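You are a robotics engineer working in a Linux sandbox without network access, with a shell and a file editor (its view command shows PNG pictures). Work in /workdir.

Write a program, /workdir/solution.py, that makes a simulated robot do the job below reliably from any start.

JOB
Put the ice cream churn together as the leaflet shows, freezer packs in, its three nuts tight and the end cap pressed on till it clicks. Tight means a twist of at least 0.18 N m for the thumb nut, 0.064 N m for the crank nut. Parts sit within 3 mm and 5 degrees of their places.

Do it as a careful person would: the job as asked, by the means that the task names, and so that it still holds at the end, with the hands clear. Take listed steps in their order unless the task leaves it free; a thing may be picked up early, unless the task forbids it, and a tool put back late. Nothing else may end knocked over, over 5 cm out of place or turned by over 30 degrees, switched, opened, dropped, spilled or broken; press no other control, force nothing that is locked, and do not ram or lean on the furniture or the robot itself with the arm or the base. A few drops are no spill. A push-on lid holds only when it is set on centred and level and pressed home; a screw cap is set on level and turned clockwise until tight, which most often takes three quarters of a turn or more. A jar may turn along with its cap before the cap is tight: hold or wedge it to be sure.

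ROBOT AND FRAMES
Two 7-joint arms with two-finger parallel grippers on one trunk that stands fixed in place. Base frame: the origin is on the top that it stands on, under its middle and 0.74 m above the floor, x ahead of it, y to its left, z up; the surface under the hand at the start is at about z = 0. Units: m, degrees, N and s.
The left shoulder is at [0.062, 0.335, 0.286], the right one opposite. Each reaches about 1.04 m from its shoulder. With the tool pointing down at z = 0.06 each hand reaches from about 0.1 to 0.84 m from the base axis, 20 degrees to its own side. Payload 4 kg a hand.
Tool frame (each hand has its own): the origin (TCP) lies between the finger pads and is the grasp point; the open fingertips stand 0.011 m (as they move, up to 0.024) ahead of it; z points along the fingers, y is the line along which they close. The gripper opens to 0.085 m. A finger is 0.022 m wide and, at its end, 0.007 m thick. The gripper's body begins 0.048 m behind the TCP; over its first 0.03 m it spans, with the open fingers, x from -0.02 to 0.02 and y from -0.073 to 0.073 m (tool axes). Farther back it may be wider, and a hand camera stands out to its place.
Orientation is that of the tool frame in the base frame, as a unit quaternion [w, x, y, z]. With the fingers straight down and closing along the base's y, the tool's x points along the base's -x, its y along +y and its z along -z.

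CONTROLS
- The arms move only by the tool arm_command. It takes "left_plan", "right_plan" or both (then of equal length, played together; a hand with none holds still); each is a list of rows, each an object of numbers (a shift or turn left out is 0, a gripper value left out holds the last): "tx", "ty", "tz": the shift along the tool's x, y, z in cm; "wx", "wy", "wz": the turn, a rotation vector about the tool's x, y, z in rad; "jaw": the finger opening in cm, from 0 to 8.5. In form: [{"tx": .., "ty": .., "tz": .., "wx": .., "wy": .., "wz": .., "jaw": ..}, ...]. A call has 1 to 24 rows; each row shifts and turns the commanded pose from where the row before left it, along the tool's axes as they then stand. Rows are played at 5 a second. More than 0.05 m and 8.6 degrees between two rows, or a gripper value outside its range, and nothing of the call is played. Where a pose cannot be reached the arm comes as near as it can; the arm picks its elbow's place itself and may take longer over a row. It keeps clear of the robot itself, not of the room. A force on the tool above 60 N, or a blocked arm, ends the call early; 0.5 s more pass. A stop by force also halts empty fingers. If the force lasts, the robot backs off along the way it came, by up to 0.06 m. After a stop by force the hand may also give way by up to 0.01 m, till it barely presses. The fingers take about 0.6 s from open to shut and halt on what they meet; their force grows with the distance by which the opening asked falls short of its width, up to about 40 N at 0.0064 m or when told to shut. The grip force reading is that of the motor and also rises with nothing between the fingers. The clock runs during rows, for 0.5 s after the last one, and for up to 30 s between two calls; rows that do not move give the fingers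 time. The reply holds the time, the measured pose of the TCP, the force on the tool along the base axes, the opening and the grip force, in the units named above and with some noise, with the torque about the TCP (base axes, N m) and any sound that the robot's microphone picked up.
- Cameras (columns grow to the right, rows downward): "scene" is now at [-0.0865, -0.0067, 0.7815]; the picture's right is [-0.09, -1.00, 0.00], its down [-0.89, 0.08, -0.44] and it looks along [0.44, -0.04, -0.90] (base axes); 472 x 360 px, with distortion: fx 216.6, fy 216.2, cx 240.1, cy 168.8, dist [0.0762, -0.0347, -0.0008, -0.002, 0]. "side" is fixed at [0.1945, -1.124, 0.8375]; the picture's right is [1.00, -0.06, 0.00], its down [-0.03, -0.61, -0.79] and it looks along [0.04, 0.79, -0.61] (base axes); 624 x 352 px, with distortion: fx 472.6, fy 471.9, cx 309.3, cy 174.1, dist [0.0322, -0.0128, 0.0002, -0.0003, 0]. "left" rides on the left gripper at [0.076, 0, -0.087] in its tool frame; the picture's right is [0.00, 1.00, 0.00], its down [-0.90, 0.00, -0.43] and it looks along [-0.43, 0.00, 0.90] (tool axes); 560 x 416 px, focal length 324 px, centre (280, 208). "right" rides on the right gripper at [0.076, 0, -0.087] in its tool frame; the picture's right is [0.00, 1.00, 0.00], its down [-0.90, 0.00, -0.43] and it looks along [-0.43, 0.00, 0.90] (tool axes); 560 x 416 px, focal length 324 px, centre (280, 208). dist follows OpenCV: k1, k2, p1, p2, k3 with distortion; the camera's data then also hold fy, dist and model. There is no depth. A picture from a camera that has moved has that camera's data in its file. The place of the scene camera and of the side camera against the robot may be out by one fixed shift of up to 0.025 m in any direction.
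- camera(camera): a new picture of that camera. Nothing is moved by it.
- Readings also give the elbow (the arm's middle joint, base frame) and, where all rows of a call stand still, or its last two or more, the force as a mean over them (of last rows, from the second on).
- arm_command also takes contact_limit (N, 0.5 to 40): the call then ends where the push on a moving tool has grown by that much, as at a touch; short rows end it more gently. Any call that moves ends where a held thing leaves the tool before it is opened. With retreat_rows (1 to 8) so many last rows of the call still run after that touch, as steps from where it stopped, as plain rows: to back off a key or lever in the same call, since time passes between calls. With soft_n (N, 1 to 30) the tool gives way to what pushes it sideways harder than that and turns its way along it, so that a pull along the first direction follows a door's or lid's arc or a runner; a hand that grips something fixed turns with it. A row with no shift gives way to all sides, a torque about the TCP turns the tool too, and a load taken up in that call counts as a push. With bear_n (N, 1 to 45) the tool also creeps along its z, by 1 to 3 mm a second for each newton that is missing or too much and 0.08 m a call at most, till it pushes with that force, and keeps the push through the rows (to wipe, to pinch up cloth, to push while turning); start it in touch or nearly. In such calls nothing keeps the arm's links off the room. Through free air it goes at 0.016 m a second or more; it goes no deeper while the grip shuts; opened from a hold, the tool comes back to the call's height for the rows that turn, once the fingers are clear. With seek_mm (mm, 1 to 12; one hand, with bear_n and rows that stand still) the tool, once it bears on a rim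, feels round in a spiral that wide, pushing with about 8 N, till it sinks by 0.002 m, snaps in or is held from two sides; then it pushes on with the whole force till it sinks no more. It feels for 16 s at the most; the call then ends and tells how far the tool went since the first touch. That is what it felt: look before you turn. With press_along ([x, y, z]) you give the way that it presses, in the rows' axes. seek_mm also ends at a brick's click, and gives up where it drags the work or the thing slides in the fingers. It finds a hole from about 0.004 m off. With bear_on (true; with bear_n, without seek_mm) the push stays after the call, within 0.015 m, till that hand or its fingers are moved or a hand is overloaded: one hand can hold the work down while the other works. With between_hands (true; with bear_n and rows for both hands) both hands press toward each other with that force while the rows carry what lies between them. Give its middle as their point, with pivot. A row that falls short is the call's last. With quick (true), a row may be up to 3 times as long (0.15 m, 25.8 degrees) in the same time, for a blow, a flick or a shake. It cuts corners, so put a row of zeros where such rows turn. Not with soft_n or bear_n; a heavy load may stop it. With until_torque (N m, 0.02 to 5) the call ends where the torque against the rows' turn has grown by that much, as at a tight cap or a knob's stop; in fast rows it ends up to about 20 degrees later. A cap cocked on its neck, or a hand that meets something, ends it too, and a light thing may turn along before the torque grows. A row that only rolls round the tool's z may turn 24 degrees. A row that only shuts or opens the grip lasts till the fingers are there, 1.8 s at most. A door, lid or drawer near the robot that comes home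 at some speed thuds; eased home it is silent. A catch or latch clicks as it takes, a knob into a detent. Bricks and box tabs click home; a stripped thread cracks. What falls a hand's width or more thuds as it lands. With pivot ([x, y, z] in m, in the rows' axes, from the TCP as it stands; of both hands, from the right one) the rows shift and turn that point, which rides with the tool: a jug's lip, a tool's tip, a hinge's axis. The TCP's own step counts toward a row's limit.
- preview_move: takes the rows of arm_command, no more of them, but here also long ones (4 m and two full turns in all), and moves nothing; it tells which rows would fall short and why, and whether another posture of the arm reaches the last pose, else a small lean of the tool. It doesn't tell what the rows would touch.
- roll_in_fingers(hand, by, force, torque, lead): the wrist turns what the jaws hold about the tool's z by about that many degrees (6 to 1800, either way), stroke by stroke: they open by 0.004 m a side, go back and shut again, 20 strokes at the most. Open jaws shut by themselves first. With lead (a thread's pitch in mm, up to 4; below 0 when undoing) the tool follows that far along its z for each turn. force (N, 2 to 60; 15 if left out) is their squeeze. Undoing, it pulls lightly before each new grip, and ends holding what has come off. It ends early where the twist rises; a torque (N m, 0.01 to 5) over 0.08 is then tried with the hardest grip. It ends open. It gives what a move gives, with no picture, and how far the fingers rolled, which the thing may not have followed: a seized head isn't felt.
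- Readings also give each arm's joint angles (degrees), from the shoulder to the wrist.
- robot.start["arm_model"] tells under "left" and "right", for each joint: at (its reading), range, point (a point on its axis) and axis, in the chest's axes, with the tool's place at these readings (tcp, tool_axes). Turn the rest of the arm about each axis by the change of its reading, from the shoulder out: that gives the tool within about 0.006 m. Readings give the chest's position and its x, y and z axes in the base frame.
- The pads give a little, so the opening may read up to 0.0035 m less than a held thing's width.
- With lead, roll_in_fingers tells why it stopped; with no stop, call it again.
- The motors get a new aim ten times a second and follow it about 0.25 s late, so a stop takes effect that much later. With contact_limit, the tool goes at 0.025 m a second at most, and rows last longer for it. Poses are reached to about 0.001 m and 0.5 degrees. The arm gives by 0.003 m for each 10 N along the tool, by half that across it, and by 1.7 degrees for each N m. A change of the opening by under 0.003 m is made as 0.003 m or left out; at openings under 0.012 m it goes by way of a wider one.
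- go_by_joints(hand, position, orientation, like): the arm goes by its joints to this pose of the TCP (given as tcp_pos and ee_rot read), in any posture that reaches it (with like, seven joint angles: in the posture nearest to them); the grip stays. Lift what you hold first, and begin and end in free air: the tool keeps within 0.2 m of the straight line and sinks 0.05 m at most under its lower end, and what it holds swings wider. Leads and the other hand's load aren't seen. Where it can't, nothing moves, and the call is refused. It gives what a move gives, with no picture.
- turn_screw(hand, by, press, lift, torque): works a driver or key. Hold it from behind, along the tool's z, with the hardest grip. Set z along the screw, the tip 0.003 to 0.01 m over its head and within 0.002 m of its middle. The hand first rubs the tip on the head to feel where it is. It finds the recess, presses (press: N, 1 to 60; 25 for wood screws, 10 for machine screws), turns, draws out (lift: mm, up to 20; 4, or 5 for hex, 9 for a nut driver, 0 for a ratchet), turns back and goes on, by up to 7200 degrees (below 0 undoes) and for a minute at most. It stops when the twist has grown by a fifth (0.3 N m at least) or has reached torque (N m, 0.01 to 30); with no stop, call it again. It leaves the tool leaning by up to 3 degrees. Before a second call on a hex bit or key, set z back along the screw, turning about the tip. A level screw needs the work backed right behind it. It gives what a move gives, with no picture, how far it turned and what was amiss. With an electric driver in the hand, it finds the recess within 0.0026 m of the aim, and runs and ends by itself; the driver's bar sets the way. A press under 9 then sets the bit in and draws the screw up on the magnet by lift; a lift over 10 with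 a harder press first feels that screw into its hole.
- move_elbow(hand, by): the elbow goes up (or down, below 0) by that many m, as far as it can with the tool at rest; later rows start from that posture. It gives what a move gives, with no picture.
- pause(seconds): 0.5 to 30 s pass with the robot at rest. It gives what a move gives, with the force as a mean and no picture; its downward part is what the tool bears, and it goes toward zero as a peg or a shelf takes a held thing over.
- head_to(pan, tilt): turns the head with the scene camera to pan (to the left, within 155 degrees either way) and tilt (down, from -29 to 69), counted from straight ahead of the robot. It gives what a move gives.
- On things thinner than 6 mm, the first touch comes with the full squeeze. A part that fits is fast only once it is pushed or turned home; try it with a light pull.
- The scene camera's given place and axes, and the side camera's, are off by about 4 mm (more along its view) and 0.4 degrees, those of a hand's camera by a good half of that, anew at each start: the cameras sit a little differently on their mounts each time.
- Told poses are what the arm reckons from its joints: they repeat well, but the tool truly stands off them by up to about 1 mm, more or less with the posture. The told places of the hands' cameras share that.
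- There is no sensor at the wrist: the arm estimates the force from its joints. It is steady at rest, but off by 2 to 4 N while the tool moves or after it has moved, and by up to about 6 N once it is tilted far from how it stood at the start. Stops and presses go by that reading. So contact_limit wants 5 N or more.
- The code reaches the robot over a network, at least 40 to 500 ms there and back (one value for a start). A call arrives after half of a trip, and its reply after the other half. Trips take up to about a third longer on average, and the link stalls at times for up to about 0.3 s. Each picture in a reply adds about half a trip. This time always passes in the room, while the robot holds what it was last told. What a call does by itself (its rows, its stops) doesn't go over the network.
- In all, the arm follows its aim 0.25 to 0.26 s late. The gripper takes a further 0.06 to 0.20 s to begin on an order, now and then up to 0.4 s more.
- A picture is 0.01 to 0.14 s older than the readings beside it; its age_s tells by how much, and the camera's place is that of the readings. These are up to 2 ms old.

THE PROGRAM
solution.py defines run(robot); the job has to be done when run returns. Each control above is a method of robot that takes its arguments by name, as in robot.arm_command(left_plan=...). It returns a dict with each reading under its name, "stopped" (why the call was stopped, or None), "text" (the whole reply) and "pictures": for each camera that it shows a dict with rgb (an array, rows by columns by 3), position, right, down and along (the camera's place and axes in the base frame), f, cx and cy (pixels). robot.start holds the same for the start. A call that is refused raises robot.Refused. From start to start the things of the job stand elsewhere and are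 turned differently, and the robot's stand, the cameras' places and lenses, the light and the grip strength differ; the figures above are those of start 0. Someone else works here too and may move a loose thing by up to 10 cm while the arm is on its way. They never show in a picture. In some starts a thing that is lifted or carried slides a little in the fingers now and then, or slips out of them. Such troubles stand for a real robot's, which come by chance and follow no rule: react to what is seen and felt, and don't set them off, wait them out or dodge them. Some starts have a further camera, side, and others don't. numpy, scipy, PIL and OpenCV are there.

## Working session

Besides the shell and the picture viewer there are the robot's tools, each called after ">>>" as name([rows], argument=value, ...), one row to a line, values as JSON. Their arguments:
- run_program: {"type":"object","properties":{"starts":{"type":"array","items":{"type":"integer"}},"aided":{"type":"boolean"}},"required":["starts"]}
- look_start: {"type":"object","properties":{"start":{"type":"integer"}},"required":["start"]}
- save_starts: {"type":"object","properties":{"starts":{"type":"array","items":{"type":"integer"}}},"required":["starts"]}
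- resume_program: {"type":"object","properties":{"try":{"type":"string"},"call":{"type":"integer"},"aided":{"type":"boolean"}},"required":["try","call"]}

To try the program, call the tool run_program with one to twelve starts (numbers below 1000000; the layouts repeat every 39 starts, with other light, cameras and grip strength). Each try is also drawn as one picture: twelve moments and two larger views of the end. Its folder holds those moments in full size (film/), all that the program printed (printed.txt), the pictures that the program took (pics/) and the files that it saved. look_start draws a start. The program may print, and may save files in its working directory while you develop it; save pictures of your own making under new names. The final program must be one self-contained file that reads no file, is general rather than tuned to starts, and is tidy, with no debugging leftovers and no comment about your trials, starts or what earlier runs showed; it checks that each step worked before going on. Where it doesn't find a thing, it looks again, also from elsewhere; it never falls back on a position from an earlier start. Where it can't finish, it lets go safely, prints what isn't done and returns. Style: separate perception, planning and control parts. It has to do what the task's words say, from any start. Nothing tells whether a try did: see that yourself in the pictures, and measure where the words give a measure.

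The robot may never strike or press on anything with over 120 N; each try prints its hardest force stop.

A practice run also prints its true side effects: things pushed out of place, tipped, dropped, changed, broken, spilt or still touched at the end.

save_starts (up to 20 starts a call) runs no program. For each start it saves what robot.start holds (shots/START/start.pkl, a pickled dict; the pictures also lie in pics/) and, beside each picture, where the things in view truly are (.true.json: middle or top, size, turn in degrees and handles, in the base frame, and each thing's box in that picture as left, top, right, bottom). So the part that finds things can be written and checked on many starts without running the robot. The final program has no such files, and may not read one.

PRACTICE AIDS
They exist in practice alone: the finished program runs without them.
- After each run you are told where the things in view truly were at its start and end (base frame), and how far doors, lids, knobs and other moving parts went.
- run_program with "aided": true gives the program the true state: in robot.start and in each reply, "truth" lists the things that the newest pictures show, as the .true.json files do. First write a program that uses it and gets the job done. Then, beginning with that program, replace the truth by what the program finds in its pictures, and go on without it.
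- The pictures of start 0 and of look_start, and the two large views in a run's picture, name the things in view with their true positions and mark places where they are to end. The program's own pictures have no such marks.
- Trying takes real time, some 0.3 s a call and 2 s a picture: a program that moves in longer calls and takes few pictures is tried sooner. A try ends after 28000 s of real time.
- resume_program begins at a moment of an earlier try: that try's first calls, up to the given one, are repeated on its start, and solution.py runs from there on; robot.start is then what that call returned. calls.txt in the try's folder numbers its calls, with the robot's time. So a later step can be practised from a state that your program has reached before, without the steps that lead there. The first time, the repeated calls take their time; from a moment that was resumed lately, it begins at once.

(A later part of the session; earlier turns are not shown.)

```bash
cd /workdir; cat src/00_head.py src/25_parts.py src/45_scene.py
```

```text
"""Assemble the ice cream churn of the leaflet with two arms and their hand cameras.

The file has five parts: geometry and shapes, perception (pictures to poses), planning (poses
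to grasps, views and paths), control (moves of the arms) and the job itself.
Lengths are in metres and angles in degrees, except in part drawings, which are in millimetres.
"""
import itertools
from contextlib import contextmanager, nullcontext
from dataclasses import dataclass, replace
from functools import lru_cache, partial

import cv2
import numpy as np
from scipy.spatial import ConvexHull, cKDTree
from scipy.spatial.transform import Rotation

MM = 0.001
UP = np.array([0.0, 0.0, 1.0])


# ======================================================================================
# The parts of the churn, each drawn upright on its origin, and the things around them
# ======================================================================================

FLOOR = 12.0
SLEEVES = [turn("z", angle) @ shift(62.5) for angle in (45, 135, 225, 315)]
STUDS = [shift(104), shift(-104)]
HUB, CRANK_PIN = shift(z=150), shift(70)
BOARD, RACK_TOP = 8.0, 22.0
RACKS, STAND = [shift(x, -90) for x in (-120, -60, 0, 60)], shift(122, -90)
THREAD, THREAD_LENGTH = 1 * MM, 6 * MM


def draw_tub():
    shape = Shape().lathe([(0, 0), (85.4, 0), (93, 126), (83.8, 126), (80.4, FLOOR), (0, FLOOR)],
                          sides=64)
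    shape.lathe([(48.7, FLOOR), (48.7, 20.5), (44.6, 20.5), (44.6, FLOOR)], sides=48, smooth=(0, 3))
    for sleeve in SLEEVES:
        shape.tube((13.3, 30.6), (11.4, 28.4), FLOOR, 35, sleeve)
    for stud, angle in zip(STUDS, (0, 180)):
        shape.lathe([(9.1, 126), (9.1, 150), (0, 150)], stud)
        shape.lathe([(3, 150), (3, 167), (2, 168), (0, 168)], stud, sides=16, smooth=(1,))
        shape.prism([(89, 100), (115.2, 120), (115.2, 126), (89, 126)], -12.9, 12.9,
                    turn("z", angle) @ turn("x", 90))
    return shape.finish(1.5)


def draw_can():
    shape = Shape().lathe([(0, 0), (43, 0), (44, 1), (44, 118), (41.7, 118), (41.7, 4), (0, 4)],
                          sides=48, smooth=(1, 5))
    return shape.lathe([(8, 4), (8, 17), (4.5, 17), (4.5, 4)], smooth=(0,)).finish(1.2)


def draw_shaft():
    shape = Shape().lathe([(0, 0), (3, 0), (4, 1.5), (4, 14.5)], sides=16, smooth=(2, 3))
    shape.lathe([(0, 14.5), (10, 14.5), (10, 17.5), (0, 17.5)])
    shape.box((4, 4), 17.5, 166).box((3.2, 3.2), 169.3, 169.4)
    return shape.lathe([(3, 169.4), (3, 179), (1.9, 180), (0, 180)], sides=16,
                       smooth=(0, 1)).finish(0.8)


def draw_paddle():
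    shape = Shape().tube((9, 9), (5.3, 5.3), 0, 28)
    for angle in (0, 90, 180, 270):
        shape.box((14.5, 1.6), 1.5, 19.4, turn("z", angle) @ shift(23.5))
    return shape.finish(0.8)


def draw_lid():
    return Shape().lathe([(6.3, 6), (36.1, 6), (36.1, 0), (38.9, 0), (40.7, 1.8), (40.7, 6),
                          (46, 6), (46, 9), (14, 9), (14, 22), (6.9, 22), (6.3, 21), (6.3, 6)],
                         sides=48, smooth=(12,)).finish(1)


def draw_pack():
    shape = Shape().box((26.5, 9.9), 0.5, 95.3)
    shape.edges = []
    corners = np.array(list(itertools.product((-25.3, 25.3), (-8.7, 8.7), (1.7, 94.1)))) * MM
    shape.walls += [(a, b, 1.7 * MM, 1.7 * MM) for a, b in itertools.combinations(corners, 2)
                    if np.count_nonzero(a - b) == 1]
    return shape.lathe([(8.45, 95.8), (8.45, 109), (7.5, 110), (0, 110)], smooth=(1,)).finish(1)


def draw_bridge():
    end = [(104 + 13 * np.cos(t), 13 * np.sin(t)) for t in np.linspace(0.1, 2.26, 10)]
    ring = [(19 * np.cos(t), 19 * np.sin(t)) for t in np.linspace(0.74, 1.47, 5)]
    half = end + ring + [(-x, y) for x, y in (end + ring)[::-1]]
    shape = Shape().prism(half + [(x, -y) for x, y in half[::-1]], 0, 8, smooth=True)
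    for hole, radius in zip([np.eye(4), *STUDS], (9.3, 5, 5)):
        shape.lathe([(radius, 8)], hole)
    return shape.finish(1)


def draw_collar(hole, neck, shoulder, radius, height):
    return Shape().lathe([(hole, 0), (neck, 0), (neck, shoulder), (radius, shoulder),
                          (radius, height), (hole, height), (hole, 0)], smooth=(6,)).finish(0.7)


def draw_crank():
    shape = Shape().tube((11.3, 11.3), (4.55, 4.55), 0, 16).box((33.5, 8), 0, 8, shift(44.8))
    return shape.lathe([(4, 8), (4, 56), (3.6, 56), (3.6, 63), (2.55, 64), (0, 64)], CRANK_PIN,
                       sides=16, smooth=(2, 3)).finish(0.8)


def draw_grip():
    return Shape().lathe([(5.1, 0), (9.9, 0), (11.7, 15), (11.7, 30), (9.9, 45), (5.6, 45),
                          (5.1, 44), (5.1, 0)], smooth=(2, 3, 7)).finish(0.7)


def draw_dome(hole, radius, shoulder, top, height):
    return Shape().lathe([(hole, 0), (radius, 0), (radius, shoulder), (top, height),
                          (0, height)]).finish(0.6)


def draw_pack_board():
    shape = Shape().box((150, 135), 0, BOARD)
    for rack in RACKS:
        shape.tube((16, 32.5), (12, 28.5), BOARD, RACK_TOP, rack)
    return shape.lathe([(16, BOARD), (16, 26), (5, 26)], STAND).finish(2)


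def draw_bridge_board():
    shape = Shape().box((150, 140), 0, BOARD)
    for x in (-55, 55):
        shape.box((4, 24), BOARD, 18, shift(x, 110))
    return shape.finish(2)


def draw_leaflet():
    return Shape().prism([(0, 0), (286, 0), (143, 259)], -210.5, 210.5, turn("x", 90)).finish(3)


def draw_lugs():
    shape = Shape()
    for stud in STUDS:
        shape.box((11, 12.9), 120, 126, stud).lathe([(9.1, 126), (9.1, 150)], stud)
    return shape.finish(3)


@dataclass(frozen=True)
class Hold:
    """A place to grip a part (mm): the fingers close along one of the azimuths about its z.

    They reach depth below the point, and may lean by up to slant when the part is fitted;
    a hold without a slant only serves to stand the part up.
    """

    point: tuple
    width: float
    depth: float
    slant: float = None
    azimuths: tuple = tuple(range(0, 360, 15))


@dataclass(eq=False)
class Kind:
    """A sort of thing: how it looks, how it may lie and where it is gripped.

    turns is the order of its symmetry about z (0 if round), patch the piece of it that has the
    colour, and perches the heights, besides table and board, at which it may be laid out.
    """

    name: str
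    shape: Shape
    colour: str
    turns: int = 0
    count: int = 1
    rests: tuple = ()
    holds: tuple = ()
    patch: Shape = None
    perches: tuple = ()
    loose: bool = True

    def __post_init__(self):
        self.patch = self.patch or self.shape
        self.rests = (np.eye(4), *self.rests)

    @property
    def compact(self):
        """Whether it is so small and squat that its outline is much the same from all sides."""
        return self.shape.radius < 0.02


ON_SIDE, ON_END, OVER = turn("x", 90), turn("y", 90), turn("x", 180)
TUMBLED = (turn("x", 25), turn("x", 52), ON_SIDE, OVER)
SQUARE, ACROSS, ALONG = (0, 90, 180, 270), (90, 270), (0, 180)

TUB = Kind("tub", draw_tub(), "red", 2, patch=draw_lugs())
CAN = Kind("can", draw_can(), "grey", patch=Shape().lathe([(44, 117), (44, 118)]).finish(3),
           holds=tuple(Hold(tuple(108 * UP + 42.85 * heading_vector(angle)), 4, 10, 20,
                            (angle, angle + 180)) for angle in range(0, 360, 30)))
SHAFT = Kind("shaft", draw_shaft(), "pale", 4, perches=(11,),
             rests=tuple(turn("x", angle) for angle in (25, 40, 55, 75, 92)),
             holds=(Hold((0, 0, 155), 8, 12, 60, SQUARE), Hold((0, 0, 135), 8, 12, 45, SQUARE),
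                    *(Hold((0, 0, z), 8, 12, None, SQUARE) for z in (105, 75, 45))))
PADDLE = Kind("paddle", draw_paddle(), "pale", 4, 3, (OVER,),
              (Hold((0, 0, 24), 18, 3.5, 20, SQUARE),))
LID = Kind("lid", draw_lid(), "red", rests=(turn("x", 160),),
           holds=(Hold((0, 0, 16), 28, 5.5, 20),))
PACK = Kind("freezer pack", draw_pack(), "blue", 2, 4,
            (ON_SIDE, ON_END, turn("x", 45), turn("y", 45)),
            (Hold((0, 0, 103), 16.9, 6, 20),
             *(Hold((0, 0, z), width, 12, None, azimuths) for z in (80, 55, 30, 8)
               for width, azimuths in ((20.8, ACROSS), (54, ALONG)))),
            Shape().box((27, 10.4), 0, 95.8).finish(3))
BRIDGE = Kind("bridge", draw_bridge(), "red", 2, rests=(turn("x", 45), ON_SIDE), perches=(18,),
              holds=(Hold((0, 0, 4), 38, 7, 38, ACROSS),
                     *(Hold((x, 0, 4), 24, 7, None, ACROSS) for x in (38, -38))))
THUMB_NUT = Kind("thumb nut", draw_collar(3.7, 8.1, 4, 12.8, 14), "yellow", 0, 2,
                 (*TUMBLED, turn("x", 130)), (Hold((0, 0, 9), 26, 6, 0),))
BUSHING = Kind("bushing", draw_collar(6, 9, 8.2, 14, 18), "pale", 0, 1, TUMBLED,
               (Hold((0, 0, 13.5), 28, 4, 30),))
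CRANK = Kind("crank", draw_crank(), "pale", 1,
             rests=(*(turn("x", angle) for angle in (20, -20, 92, -92)), ON_END),
             holds=(Hold((0, 0, 9), 22.4, 6.5, 30, ACROSS), Hold((70, 0, 36), 7.8, 12)))
GRIP = Kind("crank grip", draw_grip(), "brown", rests=(ON_SIDE,),
            holds=(Hold((0, 0, 27), 23.4, 11, 60), Hold((0, 0, 38), 22.6, 4),
                   Hold((0, 0, 8), 22.6, 18)))
CRANK_NUT = Kind("crank nut", draw_dome(3, 12.6, 13.2, 10.75, 17.3), "green", 0, 1, TUMBLED,
                 (Hold((0, 0, 8), 25.6, 5, 0),))
CAP = Kind("end cap", draw_dome(3, 8.82, 11, 5.96, 14.2), "black", 0, 1, TUMBLED,
           (Hold((0, 0, 7), 18.1, 4.5, 0),
            *(Hold((0, 0, 5), 18.1, depth) for depth in (8, 10, 18))))
PACK_BOARD = Kind("pack board", draw_pack_board(), "plywood", 1, loose=False)
BRIDGE_BOARD = Kind("bridge board", draw_bridge_board(), "plywood", 1, loose=False)
LEAFLET = Kind("leaflet", draw_leaflet(), "print", 2, loose=False)
BOARDS = (PACK_BOARD, BRIDGE_BOARD)
SEARCH_ORDER = (TUB, LEAFLET, PACK_BOARD, BRIDGE_BOARD, CAN, PACK, LID, BRIDGE, SHAFT, THUMB_NUT,
                CRANK_NUT, PADDLE, CRANK, BUSHING, GRIP, CAP)


class Scene:
    """What is known to be on the table."""

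    MIDDLE, HALF = np.array([0.32, 0.0, 0.0]), np.array([0.42, 0.9])
    SURE, LIKELY = 0.5, 0.42

    def __init__(self):
        self.things, self.clutter, self.ghosts, self.dents = [], [], [], []
        self.grid = Grid(self.MIDDLE, self.HALF, 3 * MM)
        self.table = np.ones(self.grid.size, np.uint8)

    def all_of(self, *kinds):
        return [thing for thing in self.things if thing.kind in kinds]

    def admit(self, thing):
        """Add a stray thing; should it lie on the cloth, a hand may dent that to take it."""
        self.things.append(thing)
        self.dents.append(thing.middle)
        return thing

    @property
    def wall(self):
        """How far ahead the wall is, before which the leaflet stands."""
        return min((leaflet.middle[0] + 0.09 for leaflet in self.all_of(LEAFLET)), default=0.7)

    def floor(self, points):
        """Height of the table or of a board under points."""
        heights = np.zeros(points.shape[:-1])
        for board in self.all_of(*BOARDS):
            local = apply(inverse(board.pose), points)[..., :2]
            heights[(abs(local) < board.kind.shape.high[:2]).all(-1)] = BOARD * MM
        return heights

    def is_level(self, point, radius):
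        """Whether no edge of a board runs within radius of a point."""
        ring = np.array([heading_vector(angle) for angle in range(0, 360, 30)])
        return np.ptp(self.floor(point + radius * ring)) == 0

    def in_rack(self, thing):
        """Whether a small thing is caught in one of the racks of the freezer packs."""
        racks = [board.pose @ metres(rack) for board in self.all_of(PACK_BOARD) for rack in RACKS]
        return thing.kind.compact and any(
            (abs(apply(inverse(rack), thing.middle)[:2]) < [0.016, 0.032]).all() for rack in racks)

    def on_table(self, point, radius):
        """Whether the table goes on for radius all round a point."""
        ring = point + radius * np.array([heading_vector(angle) for angle in range(0, 360, 45)])
        cells = ((ring - self.grid.corner)[:, 1::-1] / self.grid.cell).astype(int)
        inside = (cells >= 0).all() and (cells < self.grid.size).all()
        return inside and self.table[tuple(cells.T)].all()

    def evidence(self, colour, views):
        """Evidence of a colour beside the known things; a board hides only other boards.

        Vivid colours are told even on the cloth and in the racks.
        """
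        hulls = [hull for thing in self.things if thing.kind not in BOARDS
                 for hull in hulls_of(*thing.body)]
        if colour not in ("red", "yellow", "green", "blue"):
            hulls += self.clutter + [hull for board in self.all_of(*BOARDS)
                                     for hull in hulls_of(*board.body)[colour != "plywood":]]
        return Evidence(colour, views, hulls, self.grid, self.table)

    def outline_table(self, views):
        """Find how far the table goes and where cloth lies on it."""
        wood = (self.evidence("wood", views).share(self.grid) > 0.6).astype(np.uint8)
        wood = cv2.morphologyEx(wood, cv2.MORPH_OPEN, np.ones((9, 9), np.uint8))
        hull = fill_hulls(self.grid.size, [np.argwhere(wood)[:, ::-1]])
        self.table = cv2.erode(hull, np.ones((5, 5), np.uint8))
        cloth = (self.evidence("teal", views).share(self.grid) > 0.45).astype(np.uint8)
        cloth = cv2.dilate(cv2.erode(cloth, np.ones((9, 9), np.uint8)), np.ones((13, 13), np.uint8))
        for outline in cv2.findContours(cloth, cv2.RETR_EXTERNAL, cv2.CHAIN_APPROX_SIMPLE)[0]:
            foot = np.array([self.grid.point(row, column) for column, row in outline[:, 0]])
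            self.clutter.append(np.r_[foot, 0.8 * foot + 0.2 * foot.mean(0) + 0.04 * UP])

    def spots(self, kind, evidence, near, reach):
        """Likely places of a kind: where its colour shows from all sides at its height."""
        patch, cell = kind.patch, self.grid.cell
        size = np.clip(np.sort(np.ptp(patch.hulls[0], axis=0))[1], 0.015, 0.2) / cell
        allowed, apart = self.table, int(size + patch.radius / cell / 2)
        if near is not None:
            centre = ((near - self.grid.corner)[:2] / cell).astype(int).tolist()
            allowed = allowed & cv2.circle(0 * allowed, centre, int(reach / cell), 1, -1)
        found = []
        for height in {round(apply(set_on(kind.shape, rest, 0.004), patch.middle)[2] / 0.015)
                       for rest in kind.rests}:
            grid = Grid(self.MIDDLE + 0.015 * height * UP, self.HALF, cell)
            share = evidence.share(grid) ** 2
            blobs = cv2.GaussianBlur(share, (0, 0), size / 4)
            blobs = (blobs - 0.7 * kind.loose * cv2.blur(share, (int(3 * size),) * 2)) * allowed
            for _ in range(5):
                row, column = np.unravel_index(blobs.argmax(), blobs.shape)
                found.append((blobs[row, column], grid.point(row, column)))
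                cv2.circle(blobs, (int(column), int(row)), apart, 0, -1)
        found.sort(key=lambda spot: -spot[0])
        spots = []
        for value, point in found:
            if value > max(0.2 * found[0][0], 0.02) and all(
                    np.linalg.norm(point - other) > 0.02 for other in spots):
                spots.append(point)
        return spots[:6]

    def settle(self, shape, pose):
        """The pose in which a shape comes to rest if it only tips and sinks."""
        centre = apply(pose, shape.centre)
        points = apply(pose, np.r_[shape.corners, shape.surface]) - centre
        points = points[points[:, 2] < points[:, 2].min() + 0.022]
        points = points[::len(points) // 900 + 1]
        axes = np.array([heading_vector(angle) for angle in range(0, 360, 15)] + [np.zeros(3)])
        tip, step = np.eye(3), np.radians(2)
        for _ in range(40):
            tips = Rotation.from_rotvec(axes * step).as_matrix() @ tip
            moved = points @ tips.transpose(0, 2, 1)
            heights = (self.floor(centre + moved) - moved[..., 2]).max(1)
            if heights.min() < heights[-1] - 1e-6:
                tip = tips[heights.argmin()]
            elif (step := step / 2) < 0.002:
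                break
        pose = make_pose(tip, np.r_[centre[:2], heights.min()]) @ shift(*-centre) @ pose
        return levelled(pose) if tilt_of(pose) < 2 else pose

    def resting(self, kind, pose):
        """Distinct poses near a given one in which a thing can rest."""
        if not kind.loose or kind is TUB:
            return [set_on(kind.shape, levelled(pose), 0)]
        poses = [set_on(kind.shape, levelled(pose), perch * MM) for perch in kind.perches
                 if tilt_of(pose) < 20]
        level = self.is_level(apply(pose, kind.shape.middle), kind.shape.radius + 0.004)
        for x, y in [(0, 0)] + [(3, 3), (-3, 3), (3, -3), (-3, -3)] * (not level):
            rest = self.settle(kind.shape, shift(x * MM, y * MM) @ pose)
            rest = shift(-x * MM, -y * MM) @ rest
            if all(abs(rest - other)[2] @ [10, 10, 0, 400] > 1 for other in poses):
                poses.append(rest)
        return poses

    def judge(self, kind, pose, evidence, views, spread):
        """Fit a thing to the views and give it a score for its colour and its edges."""
        blockers = [thing.body for thing in self.things
                    if thing.kind.loose and gap(thing.pose, pose) < 0.25]
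        fit = fit_shape(kind.shape, pose, views, spread, blockers)
        mirrors = kind is SHAFT and tilt_of(pose) < 60
        match = max(evidence.match(kind.patch, fit.pose, views), mirrors * fit.support)
        return Thing(kind, fit.pose, np.sqrt(match * fit.support) - doubt(kind, fit.pose, views))

    def refine(self, kind, pose, evidence, views):
        """The thing that fits the views best near a pose; resting poses are preferred."""
        slack = np.clip(kind.shape.radius / 15, 3 * MM, 8 * MM)
        lean = np.clip(0.3 / kind.shape.radius, 2, 10)
        spin = min(lean, 8) if kind.turns or tilt_of(pose) > 10 else 0.01
        free = self.judge(kind, pose, evidence, views, freedom(slack, slack, lean, spin))
        if self.in_rack(free):
            return self.judge(kind, free.pose, evidence, views, freedom(slack, slack, lean, spin))
        low = lowest(kind.shape, free.pose)
        propped = low > (-3 * MM if tilt_of(free.pose) > 4 else self.floor(free.middle) + 4 * MM)
        options = [free] if propped and kind.loose and kind is not TUB and len(views) > 1 else []
        starts = [free.pose, pose] if tilt_of(pose) < 1 and tilt_of(free.pose) > 5 else [free.pose]
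        for rest in [rest for start in starts for rest in self.resting(kind, start)]:
            loose = 0.01 if tilt_of(rest) < 1 else 1
            spread = freedom(slack, loose * 0.7 * MM, loose * 2, spin)
            options.append(self.judge(kind, rest, evidence, views, spread))
            options[-1].score += 0.03
        return max(options, key=lambda option: option.score)

    def guesses(self, kind, evidence, near, reach):
        """Rough poses for a kind, each with the views that show it best."""
        guesses, spots = [], self.spots(kind, evidence, near, reach)
        if kind is TUB:
            poses = [shift(*(a + b)[:2] / 2) @ turn("z", bearing(a - b))
                     for a, b in itertools.combinations(spots, 2)
                     if abs(np.linalg.norm(a - b) - gap(*STUDS) * MM) < 0.03]
            return [(pose, evidence.best_views(apply(pose, kind.shape.coarse), 3))
                    for pose in poses]
        for spot in spots:
            level = self.floor(spot) * kind.loose
            poses = guess_poses(kind, evidence, spot, level)
            if poses and not kind.loose:
                poses = guess_poses(kind, evidence, apply(poses[0], kind.patch.middle), level)
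            kept = []
            for pose in poses:
                alike = sum(np.allclose(pose[2, :3], other[2, :3]) for other in kept)
                if alike < 2 and not (kind is SHAFT and tilt_of(pose) < 20):
                    kept.append(pose)
            for pose in kept[:7]:
                if views := evidence.best_views(apply(pose, kind.patch.surface[::20]), 3):
                    match = evidence.match(kind.patch, pose, views) - 0.04 * tilt_of(pose) / 90
                    guesses.append((match, pose, views))
        guesses.sort(key=lambda guess: -guess[0])
        return [guess[1:] for guess in guesses[:6] if guess[0] > max(0.6 * guesses[0][0], 0.15)]

    def shaft_in(self, tub, evidence):
        """The best sighting of a shaft that has fallen into a tub and leans on a rim."""
        views = sorted(evidence.views, key=lambda view: angle_between(
            view.camera[:3, 2], tub.middle - view.eye))[:3]
        spread = freedom(4 * MM, 3 * MM, 3, 3)
        options = sorted((self.judge(SHAFT, tub.pose @ pose, evidence, views, spread)
                          for pose in leaning_poses()), key=lambda option: -option.score)
        best = max((self.judge(SHAFT, option.pose, evidence, views, spread)
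                    for option in options[:5]), key=lambda option: option.score)
        return replace(best, score=best.score - 0.06)

    def find(self, kind, views, near=None, reach=0.13):
        """The best sighting of a thing of a kind that is not among the known ones, or None."""
        evidence = self.evidence(kind.colour, views)
        guesses = self.guesses(kind, evidence, near, reach)
        for board in self.all_of(PACK_BOARD) * (kind is SHAFT):
            pose = raised(board.pose @ metres(STAND), kind.perches[0] * MM)
            guesses.append((pose, evidence.best_views(apply(pose, kind.shape.surface[::20]), 3)))
        sightings = [self.refine(kind, pose, evidence, seen) for pose, seen in guesses if seen]
        if kind is SHAFT and all(thing.score < 0.6 for thing in sightings):
            sightings += [self.shaft_in(tub, evidence) for tub in self.all_of(TUB)]
        for thing, ghost in itertools.product(sightings, self.ghosts):
            if ghost.kind is kind and np.linalg.norm(ghost.middle - thing.middle) < 0.015:
                thing.score -= 0.1
        return max(sightings, key=lambda thing: thing.score, default=None)

    def stock(self, views):
        """Add all that the views show and that is not known yet; doubtful things go last."""
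        for least in (0.55, self.LIKELY):
            for kind in SEARCH_ORDER:
                for _ in range(kind.count - len(self.all_of(kind))):
                    thing = self.find(kind, views)
                    small = kind.shape.radius < 0.05
                    if not thing or thing.score < (least if small else self.LIKELY):
                        break
                    self.things.append(thing)
        for board, bridge in itertools.product(self.all_of(BRIDGE_BOARD), self.all_of(BRIDGE)):
            if apply(inverse(board.pose), bridge.middle)[1] < 0:
                board.pose = board.pose @ turn("z", 180)

    def tumbled(self, thing, evidence, views):
        """A compact thing in the attitude that fits the views best at its place."""
        kind, level = thing.kind, self.floor(thing.middle)
        poses = [set_on(kind.shape, centred(kind.shape, attitude, thing.middle), level)
                 for attitude in attitudes(kind)]
        spread = freedom(2.5 * MM, 1 * MM, 4, 8)
        options = sorted((self.judge(kind, pose, evidence, views, spread) for pose in poses),
                         key=lambda option: -option.score)
        best = max((self.refine(kind, option.pose, evidence, views) for option in options[:3]),
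                   key=lambda option: option.score)
        return best if best.score > thing.score + 0.02 else thing

    def update(self, thing, views, reach=0.13):
        """Look for a known thing at its pose, then round it; returns whether it was seen."""
        self.things.remove(thing)
        evidence = self.evidence(thing.kind.colour, views)
        seen = self.refine(thing.kind, thing.pose, evidence, views)
        if seen.score < 0.62 or gap(seen.pose, thing.pose) > 4 * MM:
            other = self.find(thing.kind, views, thing.middle, reach)
            seen = other if other and other.score > seen.score else seen
        if thing.kind.compact:
            seen = self.tumbled(seen, evidence, views)
        self.things.append(thing)
        expected = np.linalg.norm(seen.middle - thing.middle) < 4 * MM
        if seen.score < (self.LIKELY if expected else self.SURE):
            return False
        thing.pose, thing.score = seen.pose, seen.score
        return True


def fit_in_hand(kind, hold, pose, view, blockers):
    """Fit a gripped part, which can have slid and swung between the pads."""
    axes = view.tool[:3, :3]
    pivot = apply(pose, kind.shape.middle if kind.compact else np.array(hold.point) * MM)
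    free_spin = kind.turns and (len(hold.azimuths) > 4 or kind is BRIDGE)
    angles = np.radians([0.5, 0.8 if kind is CRANK else 3, 2 if free_spin else 0.2])

    def fit(swung, wider):
        start = shift(*pivot) @ nudge(np.r_[0, 0, 0, np.radians(swung) * axes[:, 1]])
        start = start @ shift(*-pivot) @ pose
        lever = apply(start, kind.shape.middle) - pivot
        spins = np.c_[axes[:, :2], start[:3, 2]] * angles
        spread = np.block([[axes * [2 * MM, 0.3 * MM, 2 * MM], np.cross(spins.T, lever).T],
                           [np.zeros((3, 3)), spins]])
        found = fit_shape(kind.shape, start, [view], wider * spread, blockers)
        return replace(found, support=found.support - wrong_end(kind, found.pose, [view]))

    best = fit(0, 1)
    others = [fit(0, 3)]
    if kind.compact:
        others += [fit(swung, 2) for swung in range(20, 360, 20)]
    elif max(best.support, others[0].support) < 0.58:
        others += [fit(swung, 2) for swung in (12, -12, 24, -24, 36, -36, 48, -48)]
    other = max(others, key=lambda other: other.support)
    return other if other.support > best.support + 0.06 else best
```

```bash
cd /workdir; tail -40 runs/034_start242/log.txt | cut -c1-200; ls runs/034_start242 | grep state; cat dev/trace.py; cat dev/g1.py
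```

```text
    refit v248 tub [-0.3 0.3 -0.0][0.0 0.0 -0.1] sup 0.74 228
    refit v248 can [0.0 0.0 0.0][0.0 0.0 0.0] sup 0 0
    refit v248 shaft [0.3 -0.2 0.0][-0.0 0.0 -0.2] sup 0.716 115
  measure v248 freezer pack [-0.0 0.5 0.2][0.2 0.4 0.1] sup 0.701 132
== step 9 freezer pack call 798 t 2094 real 2625 rss 628
  plan left [521.7 254.1 14.6] pitch 60 hold 6 cost 13.4 to [550.0 440.0 -0.5] tilt 0 2.1s
  update v249 freezer pack True [0.6 -1.1 0.8][-0.6 -0.7 0.2] tilt 94.1 score 0.762
  plan left [522.1 253.1 15.3] pitch 60 hold 6 cost 12.2 to [550.0 440.0 -0.5] tilt 0 1.7s
  close left w 54.1
  grip 806 w 54.1 [-0.4 0.1 -0.2][-0.1 -0.4 0.1]
  inhand v250 [0.5 -0.0 -0.1][0.4 0.1 -0.0] sup 0.592 379
  # 815 arm_ l {'contact_limit': 7} F [-2.4 0.8 0.9]  stopped in row 6 (left hand): the force on the tool changed by as much as was asked; the commanded pose now lies on the row's line, as far along a
  plan left [550.0 440.0 54.8] pitch 0 hold 0 cost 2.34 final 0.8s
  update v251 freezer pack True [-0.3 -0.9 0.0][-0.0 0.0 0.3] tilt 0.0001 score 0.68
  plan left [549.7 439.1 54.8] pitch 0 hold 0 cost 1.5 final 0.8s
  close left w 16.8
  grip 826 w 16.8 [0.1 0.3 0.4][0.0 -0.0 0.3]
  DROP freezer pack [474.0 109.3 183.8] tilt 0.324
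  # 829 arm_ l {} F [-0.5 0.0 -0.2]  heard: thud
  TROUBLE 829 v251 let fall
  found v255 freezer pack [433.7 38.7 10.2] tilt 90.1 0.734
== step 9 freezer pack call 839 t 2192 real 2726 rss 628
  plan left [433.7 38.7 10.2] pitch -120 hold 4 cost 10.9 to [551.6 384.8 9.9] tilt 90 11.5s
  update v256 freezer pack True [0.9 -2.2 0.4][0.4 0.1 -0.2] tilt 90.4 score 0.811
  update v257 freezer pack True [1.2 -1.5 0.5][0.3 0.2 -0.1] tilt 90.3 score 0.734
  plan left [434.8 37.2 10.5] pitch -120 hold 4 cost 11.3 to [529.7 491.4 10.0] tilt 90 10.4s
  close left w 54.1
  grip 848 w 54.1 [0.8 0.6 0.4][-0.1 -0.1 0.0]
  TROUBLE 848 v257 the left arm has no free way
  TROUBLE 848 v257 the left arm has no free way
  TROUBLE 848 v257 the left arm has no free way
  TROUBLE 848 v257 the left arm has no free way
  TROUBLE 848 v257 the left arm has no free way
  TROUBLE 848 v257 the left arm has no free way
  GIVEN UP freezer pack
  TROUBLE 848 v257 carrier lost
  TROUBLE 848 v257 the left arm has no free way
  TROUBLE 848 v257 the left arm has no free way
  TROUBLE 848 v257 the left arm has no free way
== end 848 t 2235 real 2783 rss 628
state01.pkl
state01r.pkl
state02.pkl
state02r.pkl
state02rr.pkl
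state02rrr.pkl
state02rrrr.pkl
state02rrrrr.pkl
state02rrrrrr.pkl
state03.pkl
state04.pkl
state05.pkl
state05r.pkl
state05rr.pkl
state06.pkl
state06r.pkl
state06rr.pkl
state07.pkl
state07r.pkl
state07rr.pkl
state08.pkl
state08r.pkl
state08rr.pkl
state09.pkl
state09r.pkl


# ---- development tracing
import pickle, os, time, traceback, resource, re
np.set_printoptions(precision=2, suppress=True, linewidth=200)
LOG = open('log.txt', 'w'); CALLS = [0]; NV = [0]; T0 = time.time(); SIM = [0]; START = [None]; EVENTS = []; TRUTH = [None]
def fmt(a):
    if isinstance(a, (float, np.floating)): return f'{a:.3g}'
    if isinstance(a, np.ndarray): return '[' + ' '.join(f'{x:.1f}' for x in a.ravel()) + ']'
    if isinstance(a, (tuple, list)): return '(' + ' '.join(map(fmt, a)) + ')'
    return str(a)
def note(*a): print(*map(fmt, a), file=LOG, flush=True)
def delta(a, b):
    """b against a: mm in the base frame and degrees"""
    return fmt((b[:3, 3] - a[:3, 3]) / MM) + fmt(np.degrees(Rotation.from_matrix(b[:3, :3] @ a[:3, :3].T).as_rotvec()))
class Traced:
    def __init__(s, r): s._r = r; s.start = r.start; s.Refused = r.Refused
    def __getattr__(s, n):
        f = getattr(s._r, n)
        def g(**k):
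            CALLS[0] += 1
            try: r = f(**k)
            except s.Refused as e: note('  REFUSED', n, e); raise
            SIM[0] = r.get('time', SIM[0]); TRUTH[0] = r.get('truth')
            extra = [l for l in r.get('text', '').split('\n') if l and not l.startswith(('stops so far', 'hardest press', 'left_', 'right_', 'time', 'chest', 'head', 'left joints', 'right joints'))]
            side = k.get('hand') or ('left' if 'left_plan' in k else 'right')
            if n == 'preview_move': note('  preview', '|'.join(extra)[:200])
            elif n != 'camera' and (r.get('stopped') or extra) and not (n[0] == 'r' and len(extra) == 2 and k['by'] == 540):
                txt = '|'.join(extra); st = r.get('stopped')
                if st and st in txt: st = ''
                note('  #', CALLS[0], n[:4], side[0], {a: b for a, b in k.items() if 'plan' not in a and a not in ('position', 'orientation', 'like', 'press_along', 'hand')}, 'F', np.array(r[side + '_wrist_force']), st or '', txt[:500])
            return r
        return g
def wrapm(cls, name):
    def deco(f):
        old = getattr(cls, name); setattr(cls, name, lambda self, *a, **k: f(old, self, *a, **k))
    return deco
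@wrapm(Worker, 'look')
def _(old, self, arm):
    v = old(self, arm); NV[0] += 1
    pickle.dump(dict(v.__dict__, side=arm.side, things=[(t.kind.name, t.pose) for t in self.scene.things], call=CALLS[0], truth=TRUTH[0],
                     load=arm.load and (arm.load.thing.kind.name, arm.load.in_hand, arm.load.hold.point)), open(f'v{NV[0]:03d}.pkl', 'wb'))
    return v
@wrapm(Scene, 'stock')
def _(old, self, views):
    old(self, views); note('stock', *[f'{t.kind.name}:{t.score:.2f}' + (f'/{tilt_of(t.pose):.0f}deg' if tilt_of(t.pose) > 2 else '') for t in self.things])
@wrapm(Scene, 'update')
def _(old, self, thing, views, *a):
    before = thing.pose; r = old(self, thing, views, *a); note('  update', f'v{NV[0]}', thing.kind.name, r, delta(before, thing.pose), 'tilt', tilt_of(thing.pose), 'score', thing.score); return r
@wrapm(Planner, 'transfer')
def _(old, self, things, seat):
    t0 = time.process_time(); t = old(self, things, seat)
    note('  plan', *([t.pick.arm.side, t.thing.middle / MM, 'pitch', t.pick.pitch, 'hold', t.pick.hold and t.thing.kind.holds.index(t.pick.hold), 'cost', t.cost, 'final' if t.goals.final else f'to {fmt(t.goal[:3, 3] / MM)} tilt {tilt_of(t.goal):.0f}'] if t else ['NONE']), f'{time.process_time() - t0:.1f}s'); return t
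@wrapm(Worker, 'grip')
def _(old, self, thing, pick):
    old(self, thing, pick); note('  grip', CALLS[0], 'w', pick.arm.opening / MM, delta(pick.tool, pick.arm.pose))
@wrapm(Worker, 'check_load')
def _(old, self, arm, view):
    before = arm.load.in_hand; f = old(self, arm, view); m = shift(*np.array(arm.load.hold.point) * MM)
    note('  inhand', f'v{NV[0]}', delta(before @ m, arm.load.in_hand @ m), 'sup', f.support, f.count); return f
@wrapm(Job, 'refit')
def _(old, self, arm, view, thing, spread, pose=None):
    f = old(self, arm, view, thing, spread, pose)
    if pose is None: note('    refit', f'v{NV[0]}', thing.kind.name, delta(thing.pose, f.pose), 'sup', f.support, f.count)
    return f
@wrapm(Job, 'measure')
def _(old, self, arm, seat, thing, lift):
    f = old(self, arm, seat, thing, lift); note('  measure', f'v{NV[0]}', thing.kind.name, delta(seat.place(thing.pose), f.pose), 'sup', f.support, f.count); return f
@wrapm(Job, 'lower')
def _(old, self, arm, seat):
    r = old(self, arm, seat); note('  lower', bool(r), 'short', self.shortfall(arm, seat) / MM, delta(seat.nearest(arm.part), arm.part)); return r
@wrapm(Arm, 'roll')
def _(old, self, *a):
    before = self.pose; r = old(self, *a); note('  roll', r, 'fingers rolled' in self.readings, delta(before, self.pose), 'z', self.pose[2, 3] / MM, 't', SIM[0]); return r
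@wrapm(Arm, 'swing_to')
def _(old, self, joints):
    try: old(self, joints)
    except Trouble: note('  swing', self.side, self.joints, joints); raise
@wrapm(Arm, 'press')
def _(old, self, force, *a, **k):
    before = self.pose; r = old(self, force, *a, **k); note("  press", force, self.heard_click, delta(before, self.pose), np.array(self.readings[self.side + "_wrist_force"])); return r
@wrapm(Worker, 'close_on')
def _(old, self, pick):
    try: old(self, pick)
    finally: note('  close', pick.arm.side, 'w', pick.arm.opening / MM)
@wrapm(Worker, 'search')
def _(old, self, kind, *a, **k):
    old(self, kind, *a, **k); t = self.scene.things[-1]; note('  found', f'v{NV[0]}', t.kind.name, t.middle / MM, 'tilt', tilt_of(t.pose), t.score); return t
_init = Exception.__init__
def _trouble(self, *a):
    _init(self, *a); note('  TROUBLE', CALLS[0], f'v{NV[0]}', *a); EVENTS.append(str(a[0]))
Trouble.__init__ = Failure.__init__ = _trouble
@wrapm(Job, 'prepared')
def _(old, job, seat):
    note('== step', len(job.churn), seat.kind.name, 'call', CALLS[0], f't {SIM[0]:.0f} real {time.time() - T0:.0f} rss', resource.getrusage(0).ru_maxrss // 1024)
    st = dict(things=[(t.kind.name, t.pose, t.score) for t in job.scene.things], churn=[job.scene.things.index(t) for t in job.churn], clutter=job.scene.clutter, table=job.scene.table,
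              arms=[dict(kin=a.kinematics.__dict__, cam=a.camera.__dict__, readings={k: v for k, v in a.readings.items() if k not in ('pictures',)}) for a in job.arms], call=CALLS[0], start=START[0])
    name = f'state{len(job.churn):02d}'
    while os.path.exists(name + '.pkl'): name += 'r'
    pickle.dump(st, open(name + '.pkl', 'wb'))
    return old(job, seat)
_job_init = Job.__init__
def _make(job, robot):
    if not (robot.start.get('time', 0) > 0 or 'arm_model' not in robot.start):
        START[0] = dict(robot.start, pictures={k: v for k, v in robot.start['pictures'].items() if k in ('left', 'right')}); return _job_init(job, robot)
    st = pickle.load(open(open('/workdir/tmp/resume.txt').read().strip(), 'rb')); K = {k.name: k for k in SEARCH_ORDER}
    robot.start = START[0] = st['start']; _job_init(job, robot)
    job.scene.things += [Thing(K[n], p, s) for n, p, s in st['things']]; job.churn = [job.scene.things[i] for i in st['churn']]
    job.scene.clutter, job.scene.table = st['clutter'], st['table']
    for a, d in zip(job.arms, st['arms']): a.camera.__dict__.update(d['cam']); a.readings = d['readings']
    CALLS[0] = st['call']
Job.__init__ = _make
_run = run
def run(robot):
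    try: _run(Traced(robot))
    except Exception as e:
        note(traceback.format_exc()); print('CRASH', repr(e))
    note('== end', CALLS[0], f't {SIM[0]:.0f} real {time.time() - T0:.0f} rss', resource.getrusage(0).ru_maxrss // 1024); print(len(EVENTS), 'troubles')
@wrapm(Job, 'assemble')
def _(old, self):
    try: old(self)
    except (Trouble, Failure): raise
    except Exception: note(traceback.format_exc()); raise
from lib import *
import types
K={k.name:k for k in SEARCH_ORDER}
def state(run,name):
    st=pickle.load(open(f'/workdir/runs/{run}/state{name}.pkl','rb'))
    job=Job(types.SimpleNamespace(start=st['start']))
    job.scene.things+=[Thing(K[n],p,s) for n,p,s in st['things']]; job.churn=[job.scene.things[i] for i in st['churn']]
    job.scene.clutter,job.scene.table=st['clutter'],st['table']
    for a,d in zip(job.arms,st['arms']): a.camera.__dict__.update(d['cam']); a.readings=d['readings']
    return job
def teleport(arm,tool,w=None):
    q=arm.kinematics.solve(tool); r=dict(arm.readings); x,y,z,ww=Rotation.from_matrix(tool[:3,:3]).as_quat()
    r[arm.side+'_ee_rot']=[ww,x,y,z]; r[arm.side+'_tcp_pos']=tool[:3,3]; r[arm.side+'_joint angles']=q
    if w is not None: r[arm.side+'_width']=w
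    arm.readings=r
if __name__=='__main__':
  for run,nm in (('027_start117','13r'),('027_start145','12r')):
    job=state(run,nm); L,R=job.arms
    print(run,'L',L.joints,L.parking_joints,L.readings['left_elbow'],'\n R',R.joints,R.kinematics.solve(R.pose),R.pose[:3,3],R.readings['right_elbow'], R.kinematics.forward(R.joints)[:2])
    sp=job.planner.space(R,posture=L.joints); print(sp.hand_room(R.pose,R.opening),sp.arm_room(R.kinematics,R.joints))
```

```bash
cd /workdir; grep -n "" runs/034_start246/log.txt | grep -B12 -A6 -i "force on\|68" | cut -c1-260 | tail -60; cat dev/lib.py | head -80
```

```text
405:  update v204 freezer pack True [-0.1 0.5 0.0][-0.0 -0.0 -0.4] tilt 0.000517 score 0.79
406:  plan left [549.9 640.5 54.8] pitch 0 hold 0 cost 1.77 final 0.9s
407:  close left w 16.8
408:  grip 821 w 16.8 [-0.2 0.3 1.0][0.2 0.2 0.3]
409:  inhand v205 [0.4 -0.1 -0.9][-0.0 -0.1 -0.5] sup 0.765 291
410:    refit v205 tub [-0.0 -0.1 0.0][0.0 -0.0 -0.1] sup 0.72 357
411:    refit v205 can [0.0 0.0 0.0][0.0 0.0 0.0] sup 0 2
412:    refit v205 shaft [0.0 0.0 0.0][0.0 0.0 0.0] sup 0 0
413:  # 828 arm_ l {'contact_limit': 7} F [1.5 0.4 0.4]  stopped in row 9 (left hand): the force on the tool changed by as much as was asked; the commanded pose now lies on the row's line, as far along as the tool got
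414:  lower False short 126 [-0.3 -0.5 125.8][-0.3 0.3 0.3]
415:  inhand v206 [0.1 0.0 -0.1][-0.0 -0.0 -0.1] sup 0.762 290
416:    refit v206 tub [0.2 0.1 0.0][0.0 -0.0 0.0] sup 0.688 350
417:    refit v206 can [0.0 0.0 0.0][0.0 0.0 0.0] sup 0 2
418:    refit v206 shaft [0.0 0.0 0.0][0.0 0.0 0.0] sup 0 0
419:  # 833 arm_ l {'contact_limit': 7} F [0.8 0.2 -0.9]  stopped in row 9 (left hand): the force on the tool changed by as much as was asked; the commanded pose now lies on the row's line, as far along as the tool got
420:  lower False short 126 [1.2 0.1 125.8][-0.0 -0.2 -0.2]
421:  # 834 arm_ l {'bear_n': 9, 'seek_mm': 3} F [1.4 2.3 4.8]  the left tool went since the first touch: [0.0029, 0.0002, -0.0001]
422:  press 9 False [2.8 -0.5 0.0][0.3 0.1 -0.1] [1.9 1.7 1.4]
423:  inhand v207 [0.0 0.0 -0.2][-0.0 0.1 -0.0] sup 0.759 288
424:    refit v207 tub [-0.3 -0.0 0.0][0.0 -0.0 0.0] sup 0.716 359
425:    refit v207 can [0.0 0.0 0.0][0.0 0.0 0.0] sup 0 3
426:    refit v207 shaft [0.0 0.0 0.0][0.0 0.0 0.0] sup 0 0
427:  # 840 arm_ l {'contact_limit': 7} F [2.3 1.1 -0.4]  stopped in row 9 (left hand): the force on the tool changed by as much as was asked; the commanded pose now lies on the row's line, as far along as the tool got
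428:  lower False short 126 [0.3 0.0 126.1][0.0 0.2 -0.3]
429:  # 841 arm_ l {'bear_n': 9, 'seek_mm': 6} F [-3.1 -0.3 5.8]  the left tool went since the first touch: [0.0008, 0.006, -0.0001]
430:  press 9 False [1.3 6.7 -0.3][-0.6 -0.1 0.1] [-1.1 -0.9 0.7]
431:  TROUBLE 843 v207 the freezer pack does not go into its place
432:  inhand v208 [-0.6 -0.0 0.9][0.0 0.4 0.2] sup 0.733 287
433:  # 850 arm_ l {'contact_limit': 7} F [1.2 0.0 -1.4]  stopped in row 7 (left hand): the force on the tool changed by as much as was asked; the commanded pose now lies on the row's line, as far along as the tool got
434:== step 10 freezer pack call 852 t 1886 real 2387 rss 279
435:  plan left [550.0 640.0 54.8] pitch 0 hold 0 cost 1.75 final 0.9s
436:  update v209 freezer pack True [0.4 0.2 0.0][-0.0 -0.0 -0.5] tilt 0.000923 score 0.77
437:  plan left [550.4 640.2 54.8] pitch 0 hold 0 cost 1.77 final 1.0s
438:  close left w 16.8
439:  grip 858 w 16.8 [0.2 0.8 1.2][0.0 -0.3 0.1]
440:  inhand v210 [0.4 -0.1 -1.2][0.3 0.3 -0.4] sup 0.744 289
441:    refit v210 tub [0.1 0.0 0.0][-0.0 -0.0 0.0] sup 0.711 349
442:    refit v210 can [0.0 0.0 0.0][0.0 0.0 0.0] sup 0 0
443:    refit v210 shaft [0.0 0.0 0.0][0.0 0.0 0.0] sup 0 0
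444:  # 865 arm_ l {'contact_limit': 7} F [1.5 0.1 0.5]  stopped in row 9 (left hand): the force on the tool changed by as much as was asked; the commanded pose now lies on the row's line, as far along as the tool got
445:  lower False short 126 [0.4 0.3 126.1][-0.1 -0.2 -0.1]
446:  inhand v211 [0.1 0.0 -0.0][-0.0 -0.1 -0.1] sup 0.744 288
447:    refit v211 tub [-0.2 -0.1 0.0][0.0 -0.0 0.0] sup 0.715 360
448:    refit v211 can [0.0 0.0 0.0][0.0 0.0 0.0] sup 0 4
449:    refit v211 shaft [0.0 0.0 0.0][0.0 0.0 0.0] sup 0 0
450:  # 870 arm_ l {'contact_limit': 7} F [0.7 0.4 -0.7]  stopped in row 9 (left hand): the force on the tool changed by as much as was asked; the commanded pose now lies on the row's line, as far along as the tool got
451:  lower False short 126 [-0.4 -0.5 125.9][-0.1 0.2 -0.1]
452:  # 871 arm_ l {'bear_n': 9, 'seek_mm': 3} F [5.3 1.8 4.8]  the left tool went since the first touch: [0.0004, -0.003, -0.0001]
453:  press 9 False [-0.1 -3.0 0.0][0.2 -0.5 -0.0] [5.5 1.9 -0.3]
454:  inhand v212 [-0.1 -0.0 0.0][-0.1 -0.1 -0.1] sup 0.759 288
455:    refit v212 tub [0.2 0.3 0.0][0.0 -0.0 0.0] sup 0.712 351
456:    refit v212 can [0.0 0.0 0.0][0.0 0.0 0.0] sup 0 2
457:    refit v212 shaft [0.0 0.0 0.0][0.0 0.0 0.0] sup 0 0
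458:  # 877 arm_ l {'contact_limit': 7} F [1.2 -0.4 -0.7]  stopped in row 9 (left hand): the force on the tool changed by as much as was asked; the commanded pose now lies on the row's line, as far along as the tool got
459:  lower False short 126 [0.7 -0.4 125.7][-0.1 -0.2 -0.1]
460:  # 878 arm_ l {'bear_n': 9, 'seek_mm': 6} F [4.0 -0.9 5.9]  the left tool went since the first touch: [-0.0059, -0.0004, 0.0001]
461:  press 9 False [-7.2 0.8 0.3][0.3 -0.6 0.3] [3.6 -0.7 0.0]
462:  TROUBLE 880 v212 the freezer pack does not go into its place
463:  GIVEN UP freezer pack
464:  TROUBLE 880 v212 carrier lost
import glob,pickle,sys,time,json
import numpy as np, cv2
def loadsrc(g,upto='99'):
    for f in sorted(glob.glob('/workdir/src/*.py')):
        if f.split('/')[-1][:2]<=upto: exec(compile(open(f).read(),f,'exec'),g)
loadsrc(globals())
from PIL import Image
np.set_printoptions(precision=4,suppress=True,linewidth=170)
TOLD={'left':make_pose((turn('z',90)@turn('x',-25.46))[:3,:3],[0.0748,0.0012,-0.0870]),'right':make_pose((turn('z',90)@turn('x',-25.48))[:3,:3],[0.0767,0.00095,-0.0861])}
def rawview(d,h,width=0.0853,mount=None):
    R=np.array([d['right'],d['down'],d['along']]).T; u,s,vt=np.linalg.svd(R)
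    cam=make_pose(u@vt,d['position']); tool=cam@inverse(TOLD[h])
    v=View(np.ascontiguousarray(d['rgb']),cam if mount is None else tool@mount,d['f'],(d['cx']-0.5,d['cy']-0.5),tool,width); v.hand=h
    return v
def loadview(f,h=None,width=None,mounts=None):
    d=pickle.load(open(f,'rb')); h=h or d['hand']
    if width is None: width=d['width'] if 'width' in d else d['state'].get(h+'_width',0.0853)
    return rawview(d,h,width,mounts and mounts[h])
def overlay(view,items,scale=4,pad=12,box=None,grip=True,size=None):
    pts=[]
    for it in items:
        sh,pose=it[:2]
        c=Contours(sh,pose,view,(gripper_bodies(view) if grip else [])+[i[:2] for i in items if i is not it],2,3000); pts.append(c.pixels)
    allp=np.concatenate(pts)
    if box is None:
        if len(allp)==0: allp=np.array([[0,0],[559,415.]])
        box=np.r_[np.maximum(allp.min(0)-pad,0),np.minimum(allp.max(0)+pad,[560,416])].astype(int)
    im=view.rgb[box[1]:box[3],box[0]:box[2]]
    if size: scale=size/max(im.shape[:2])
    im=cv2.resize(im,None,fx=scale,fy=scale,interpolation=cv2.INTER_CUBIC)
    cols=[(0,255,0),(255,0,255),(0,255,255),(255,255,0)]
    for k,p in enumerate(pts):
        for u in p:
            q=((u-box[:2]+0.5)*scale-0.5).round().astype(int); cv2.rectangle(im,tuple(q),tuple(q+(scale>2)),cols[k%4],-1)
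    return im
def sheet(ims,out='/workdir/tmp/m.png',W=1800,labels=None):
    x=y=h=0; pos=[]
    for im in ims:
        if x+im.shape[1]>W and x: x=0;y+=h;h=0
        pos.append((x,y)); x+=im.shape[1]+2; h=max(h,im.shape[0]+2)
    S=np.zeros((y+h,max(p[0]+i.shape[1] for p,i in zip(pos,ims)),3),np.uint8)
    for k,((x,y),im) in enumerate(zip(pos,ims)):
        S[y:y+im.shape[0],x:x+im.shape[1]]=im
        if labels: cv2.putText(S,str(labels[k]),(x+2,y+12),0,0.42,(255,255,0),1,cv2.LINE_AA)
    Image.fromarray(S).save(out)
def pview(f):
    d=pickle.load(open(f,'rb')); v=View(d['rgb'],d['camera'],d['focal'],d['centre'],d['tool'],d['opening']); v.side=d.get('side'); return v
SURV={int(p.split('start')[1]):p for p in glob.glob('/workdir/runs/009_start*')+glob.glob('/workdir/runs/010_start*')}
def survey(s): return [pview(f) for f in sorted(glob.glob(SURV[s]+'/v??.pkl'))]
ALLT=pickle.load(open('/workdir/tmp/allt.pkl','rb'))
def tview(run,n):
    d=pickle.load(open(f'/workdir/runs/{run}/v{n:03d}.pkl','rb')); v=View(d['rgb'],d['camera'],d['focal'],d['centre'],d['tool'],d['opening'])
    K={k.name:k for k in SEARCH_ORDER}
    v.side,v.tint,v.robot=d['side'],d['tint'],d['robot']; v.things=[Thing(K[n],p) for n,p in d['things']]
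    v.load=d['load'] and Thing(K[d['load'][0]],v.tool@d['load'][1]); return v
def show(run,ns,ov=True,scale=1.0,W=1700):
    ims=[]
    for n in ns:
        v=tview(run,n); items=[t.body for t in v.things if t.kind.loose and v.frames(v.project(t.middle[None]),-150)[0]]+([v.load.body] if v.load else [])
        ims.append(overlay(v,items,scale=scale,box=np.array([0,0,560,416])) if ov and items else cv2.resize(v.rgb,None,fx=scale,fy=scale,interpolation=cv2.INTER_AREA if scale<1 else cv2.INTER_CUBIC))
    sheet(ims,W=W,labels=ns)
def zoom(run,n,name=None,size=400,pad=25,ov=True,pose=None):
    v=tview(run,n); c=[t for t in v.things if t.kind.name==name]
    t=min(c,key=lambda t:gap(t.pose,v.tool)) if c else v.load
    if pose is not None: t=Thing(t.kind,pose)
    p=v.project(apply(t.pose,t.kind.shape.corners)); box=np.r_[np.maximum(p.min(0)-pad,0),np.minimum(p.max(0)+pad,[560,416])].astype(int)
    if ov: return overlay(v,[t.body],box=box,size=size)
    im=v.rgb[box[1]:box[3],box[0]:box[2]]; s=size/max(im.shape[:2]); return cv2.resize(im,None,fx=s,fy=s,interpolation=cv2.INTER_CUBIC)
def sub(f,a,b,n=1):
    f='/workdir/src/'+f; s=open(f).read(); assert s.count(a)>=1,(f,a); assert n==0 or s.count(a)==n,(f,a,s.count(a)); open(f,'w').write(s.replace(a,b))
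def crop(run,n,p,r=0.04,size=300):
    v=tview(run,n) if isinstance(n,int) else n; p=np.array(p,float); u=v.project(p[None])[0]; h=r*v.focal/np.linalg.norm(v.camera[:3,3]-p)
    if not(0<u[0]<560 and 0<u[1]<416): return None
    s=size/(2*h); return cv2.warpAffine(v.rgb,np.array([[s,0,size/2-s*u[0]],[0,s,size/2-s*u[1]]]),(size,size),flags=cv2.INTER_CUBIC)
def crops(run,ns,p,r=0.04,size=300): return [(n,im) for n in ns if (im:=crop(run,n,p,r,size)) is not None]
def csheet(items,W=1500): sheet([i for _,i in items],labels=[n for n,_ in items],W=W)
```

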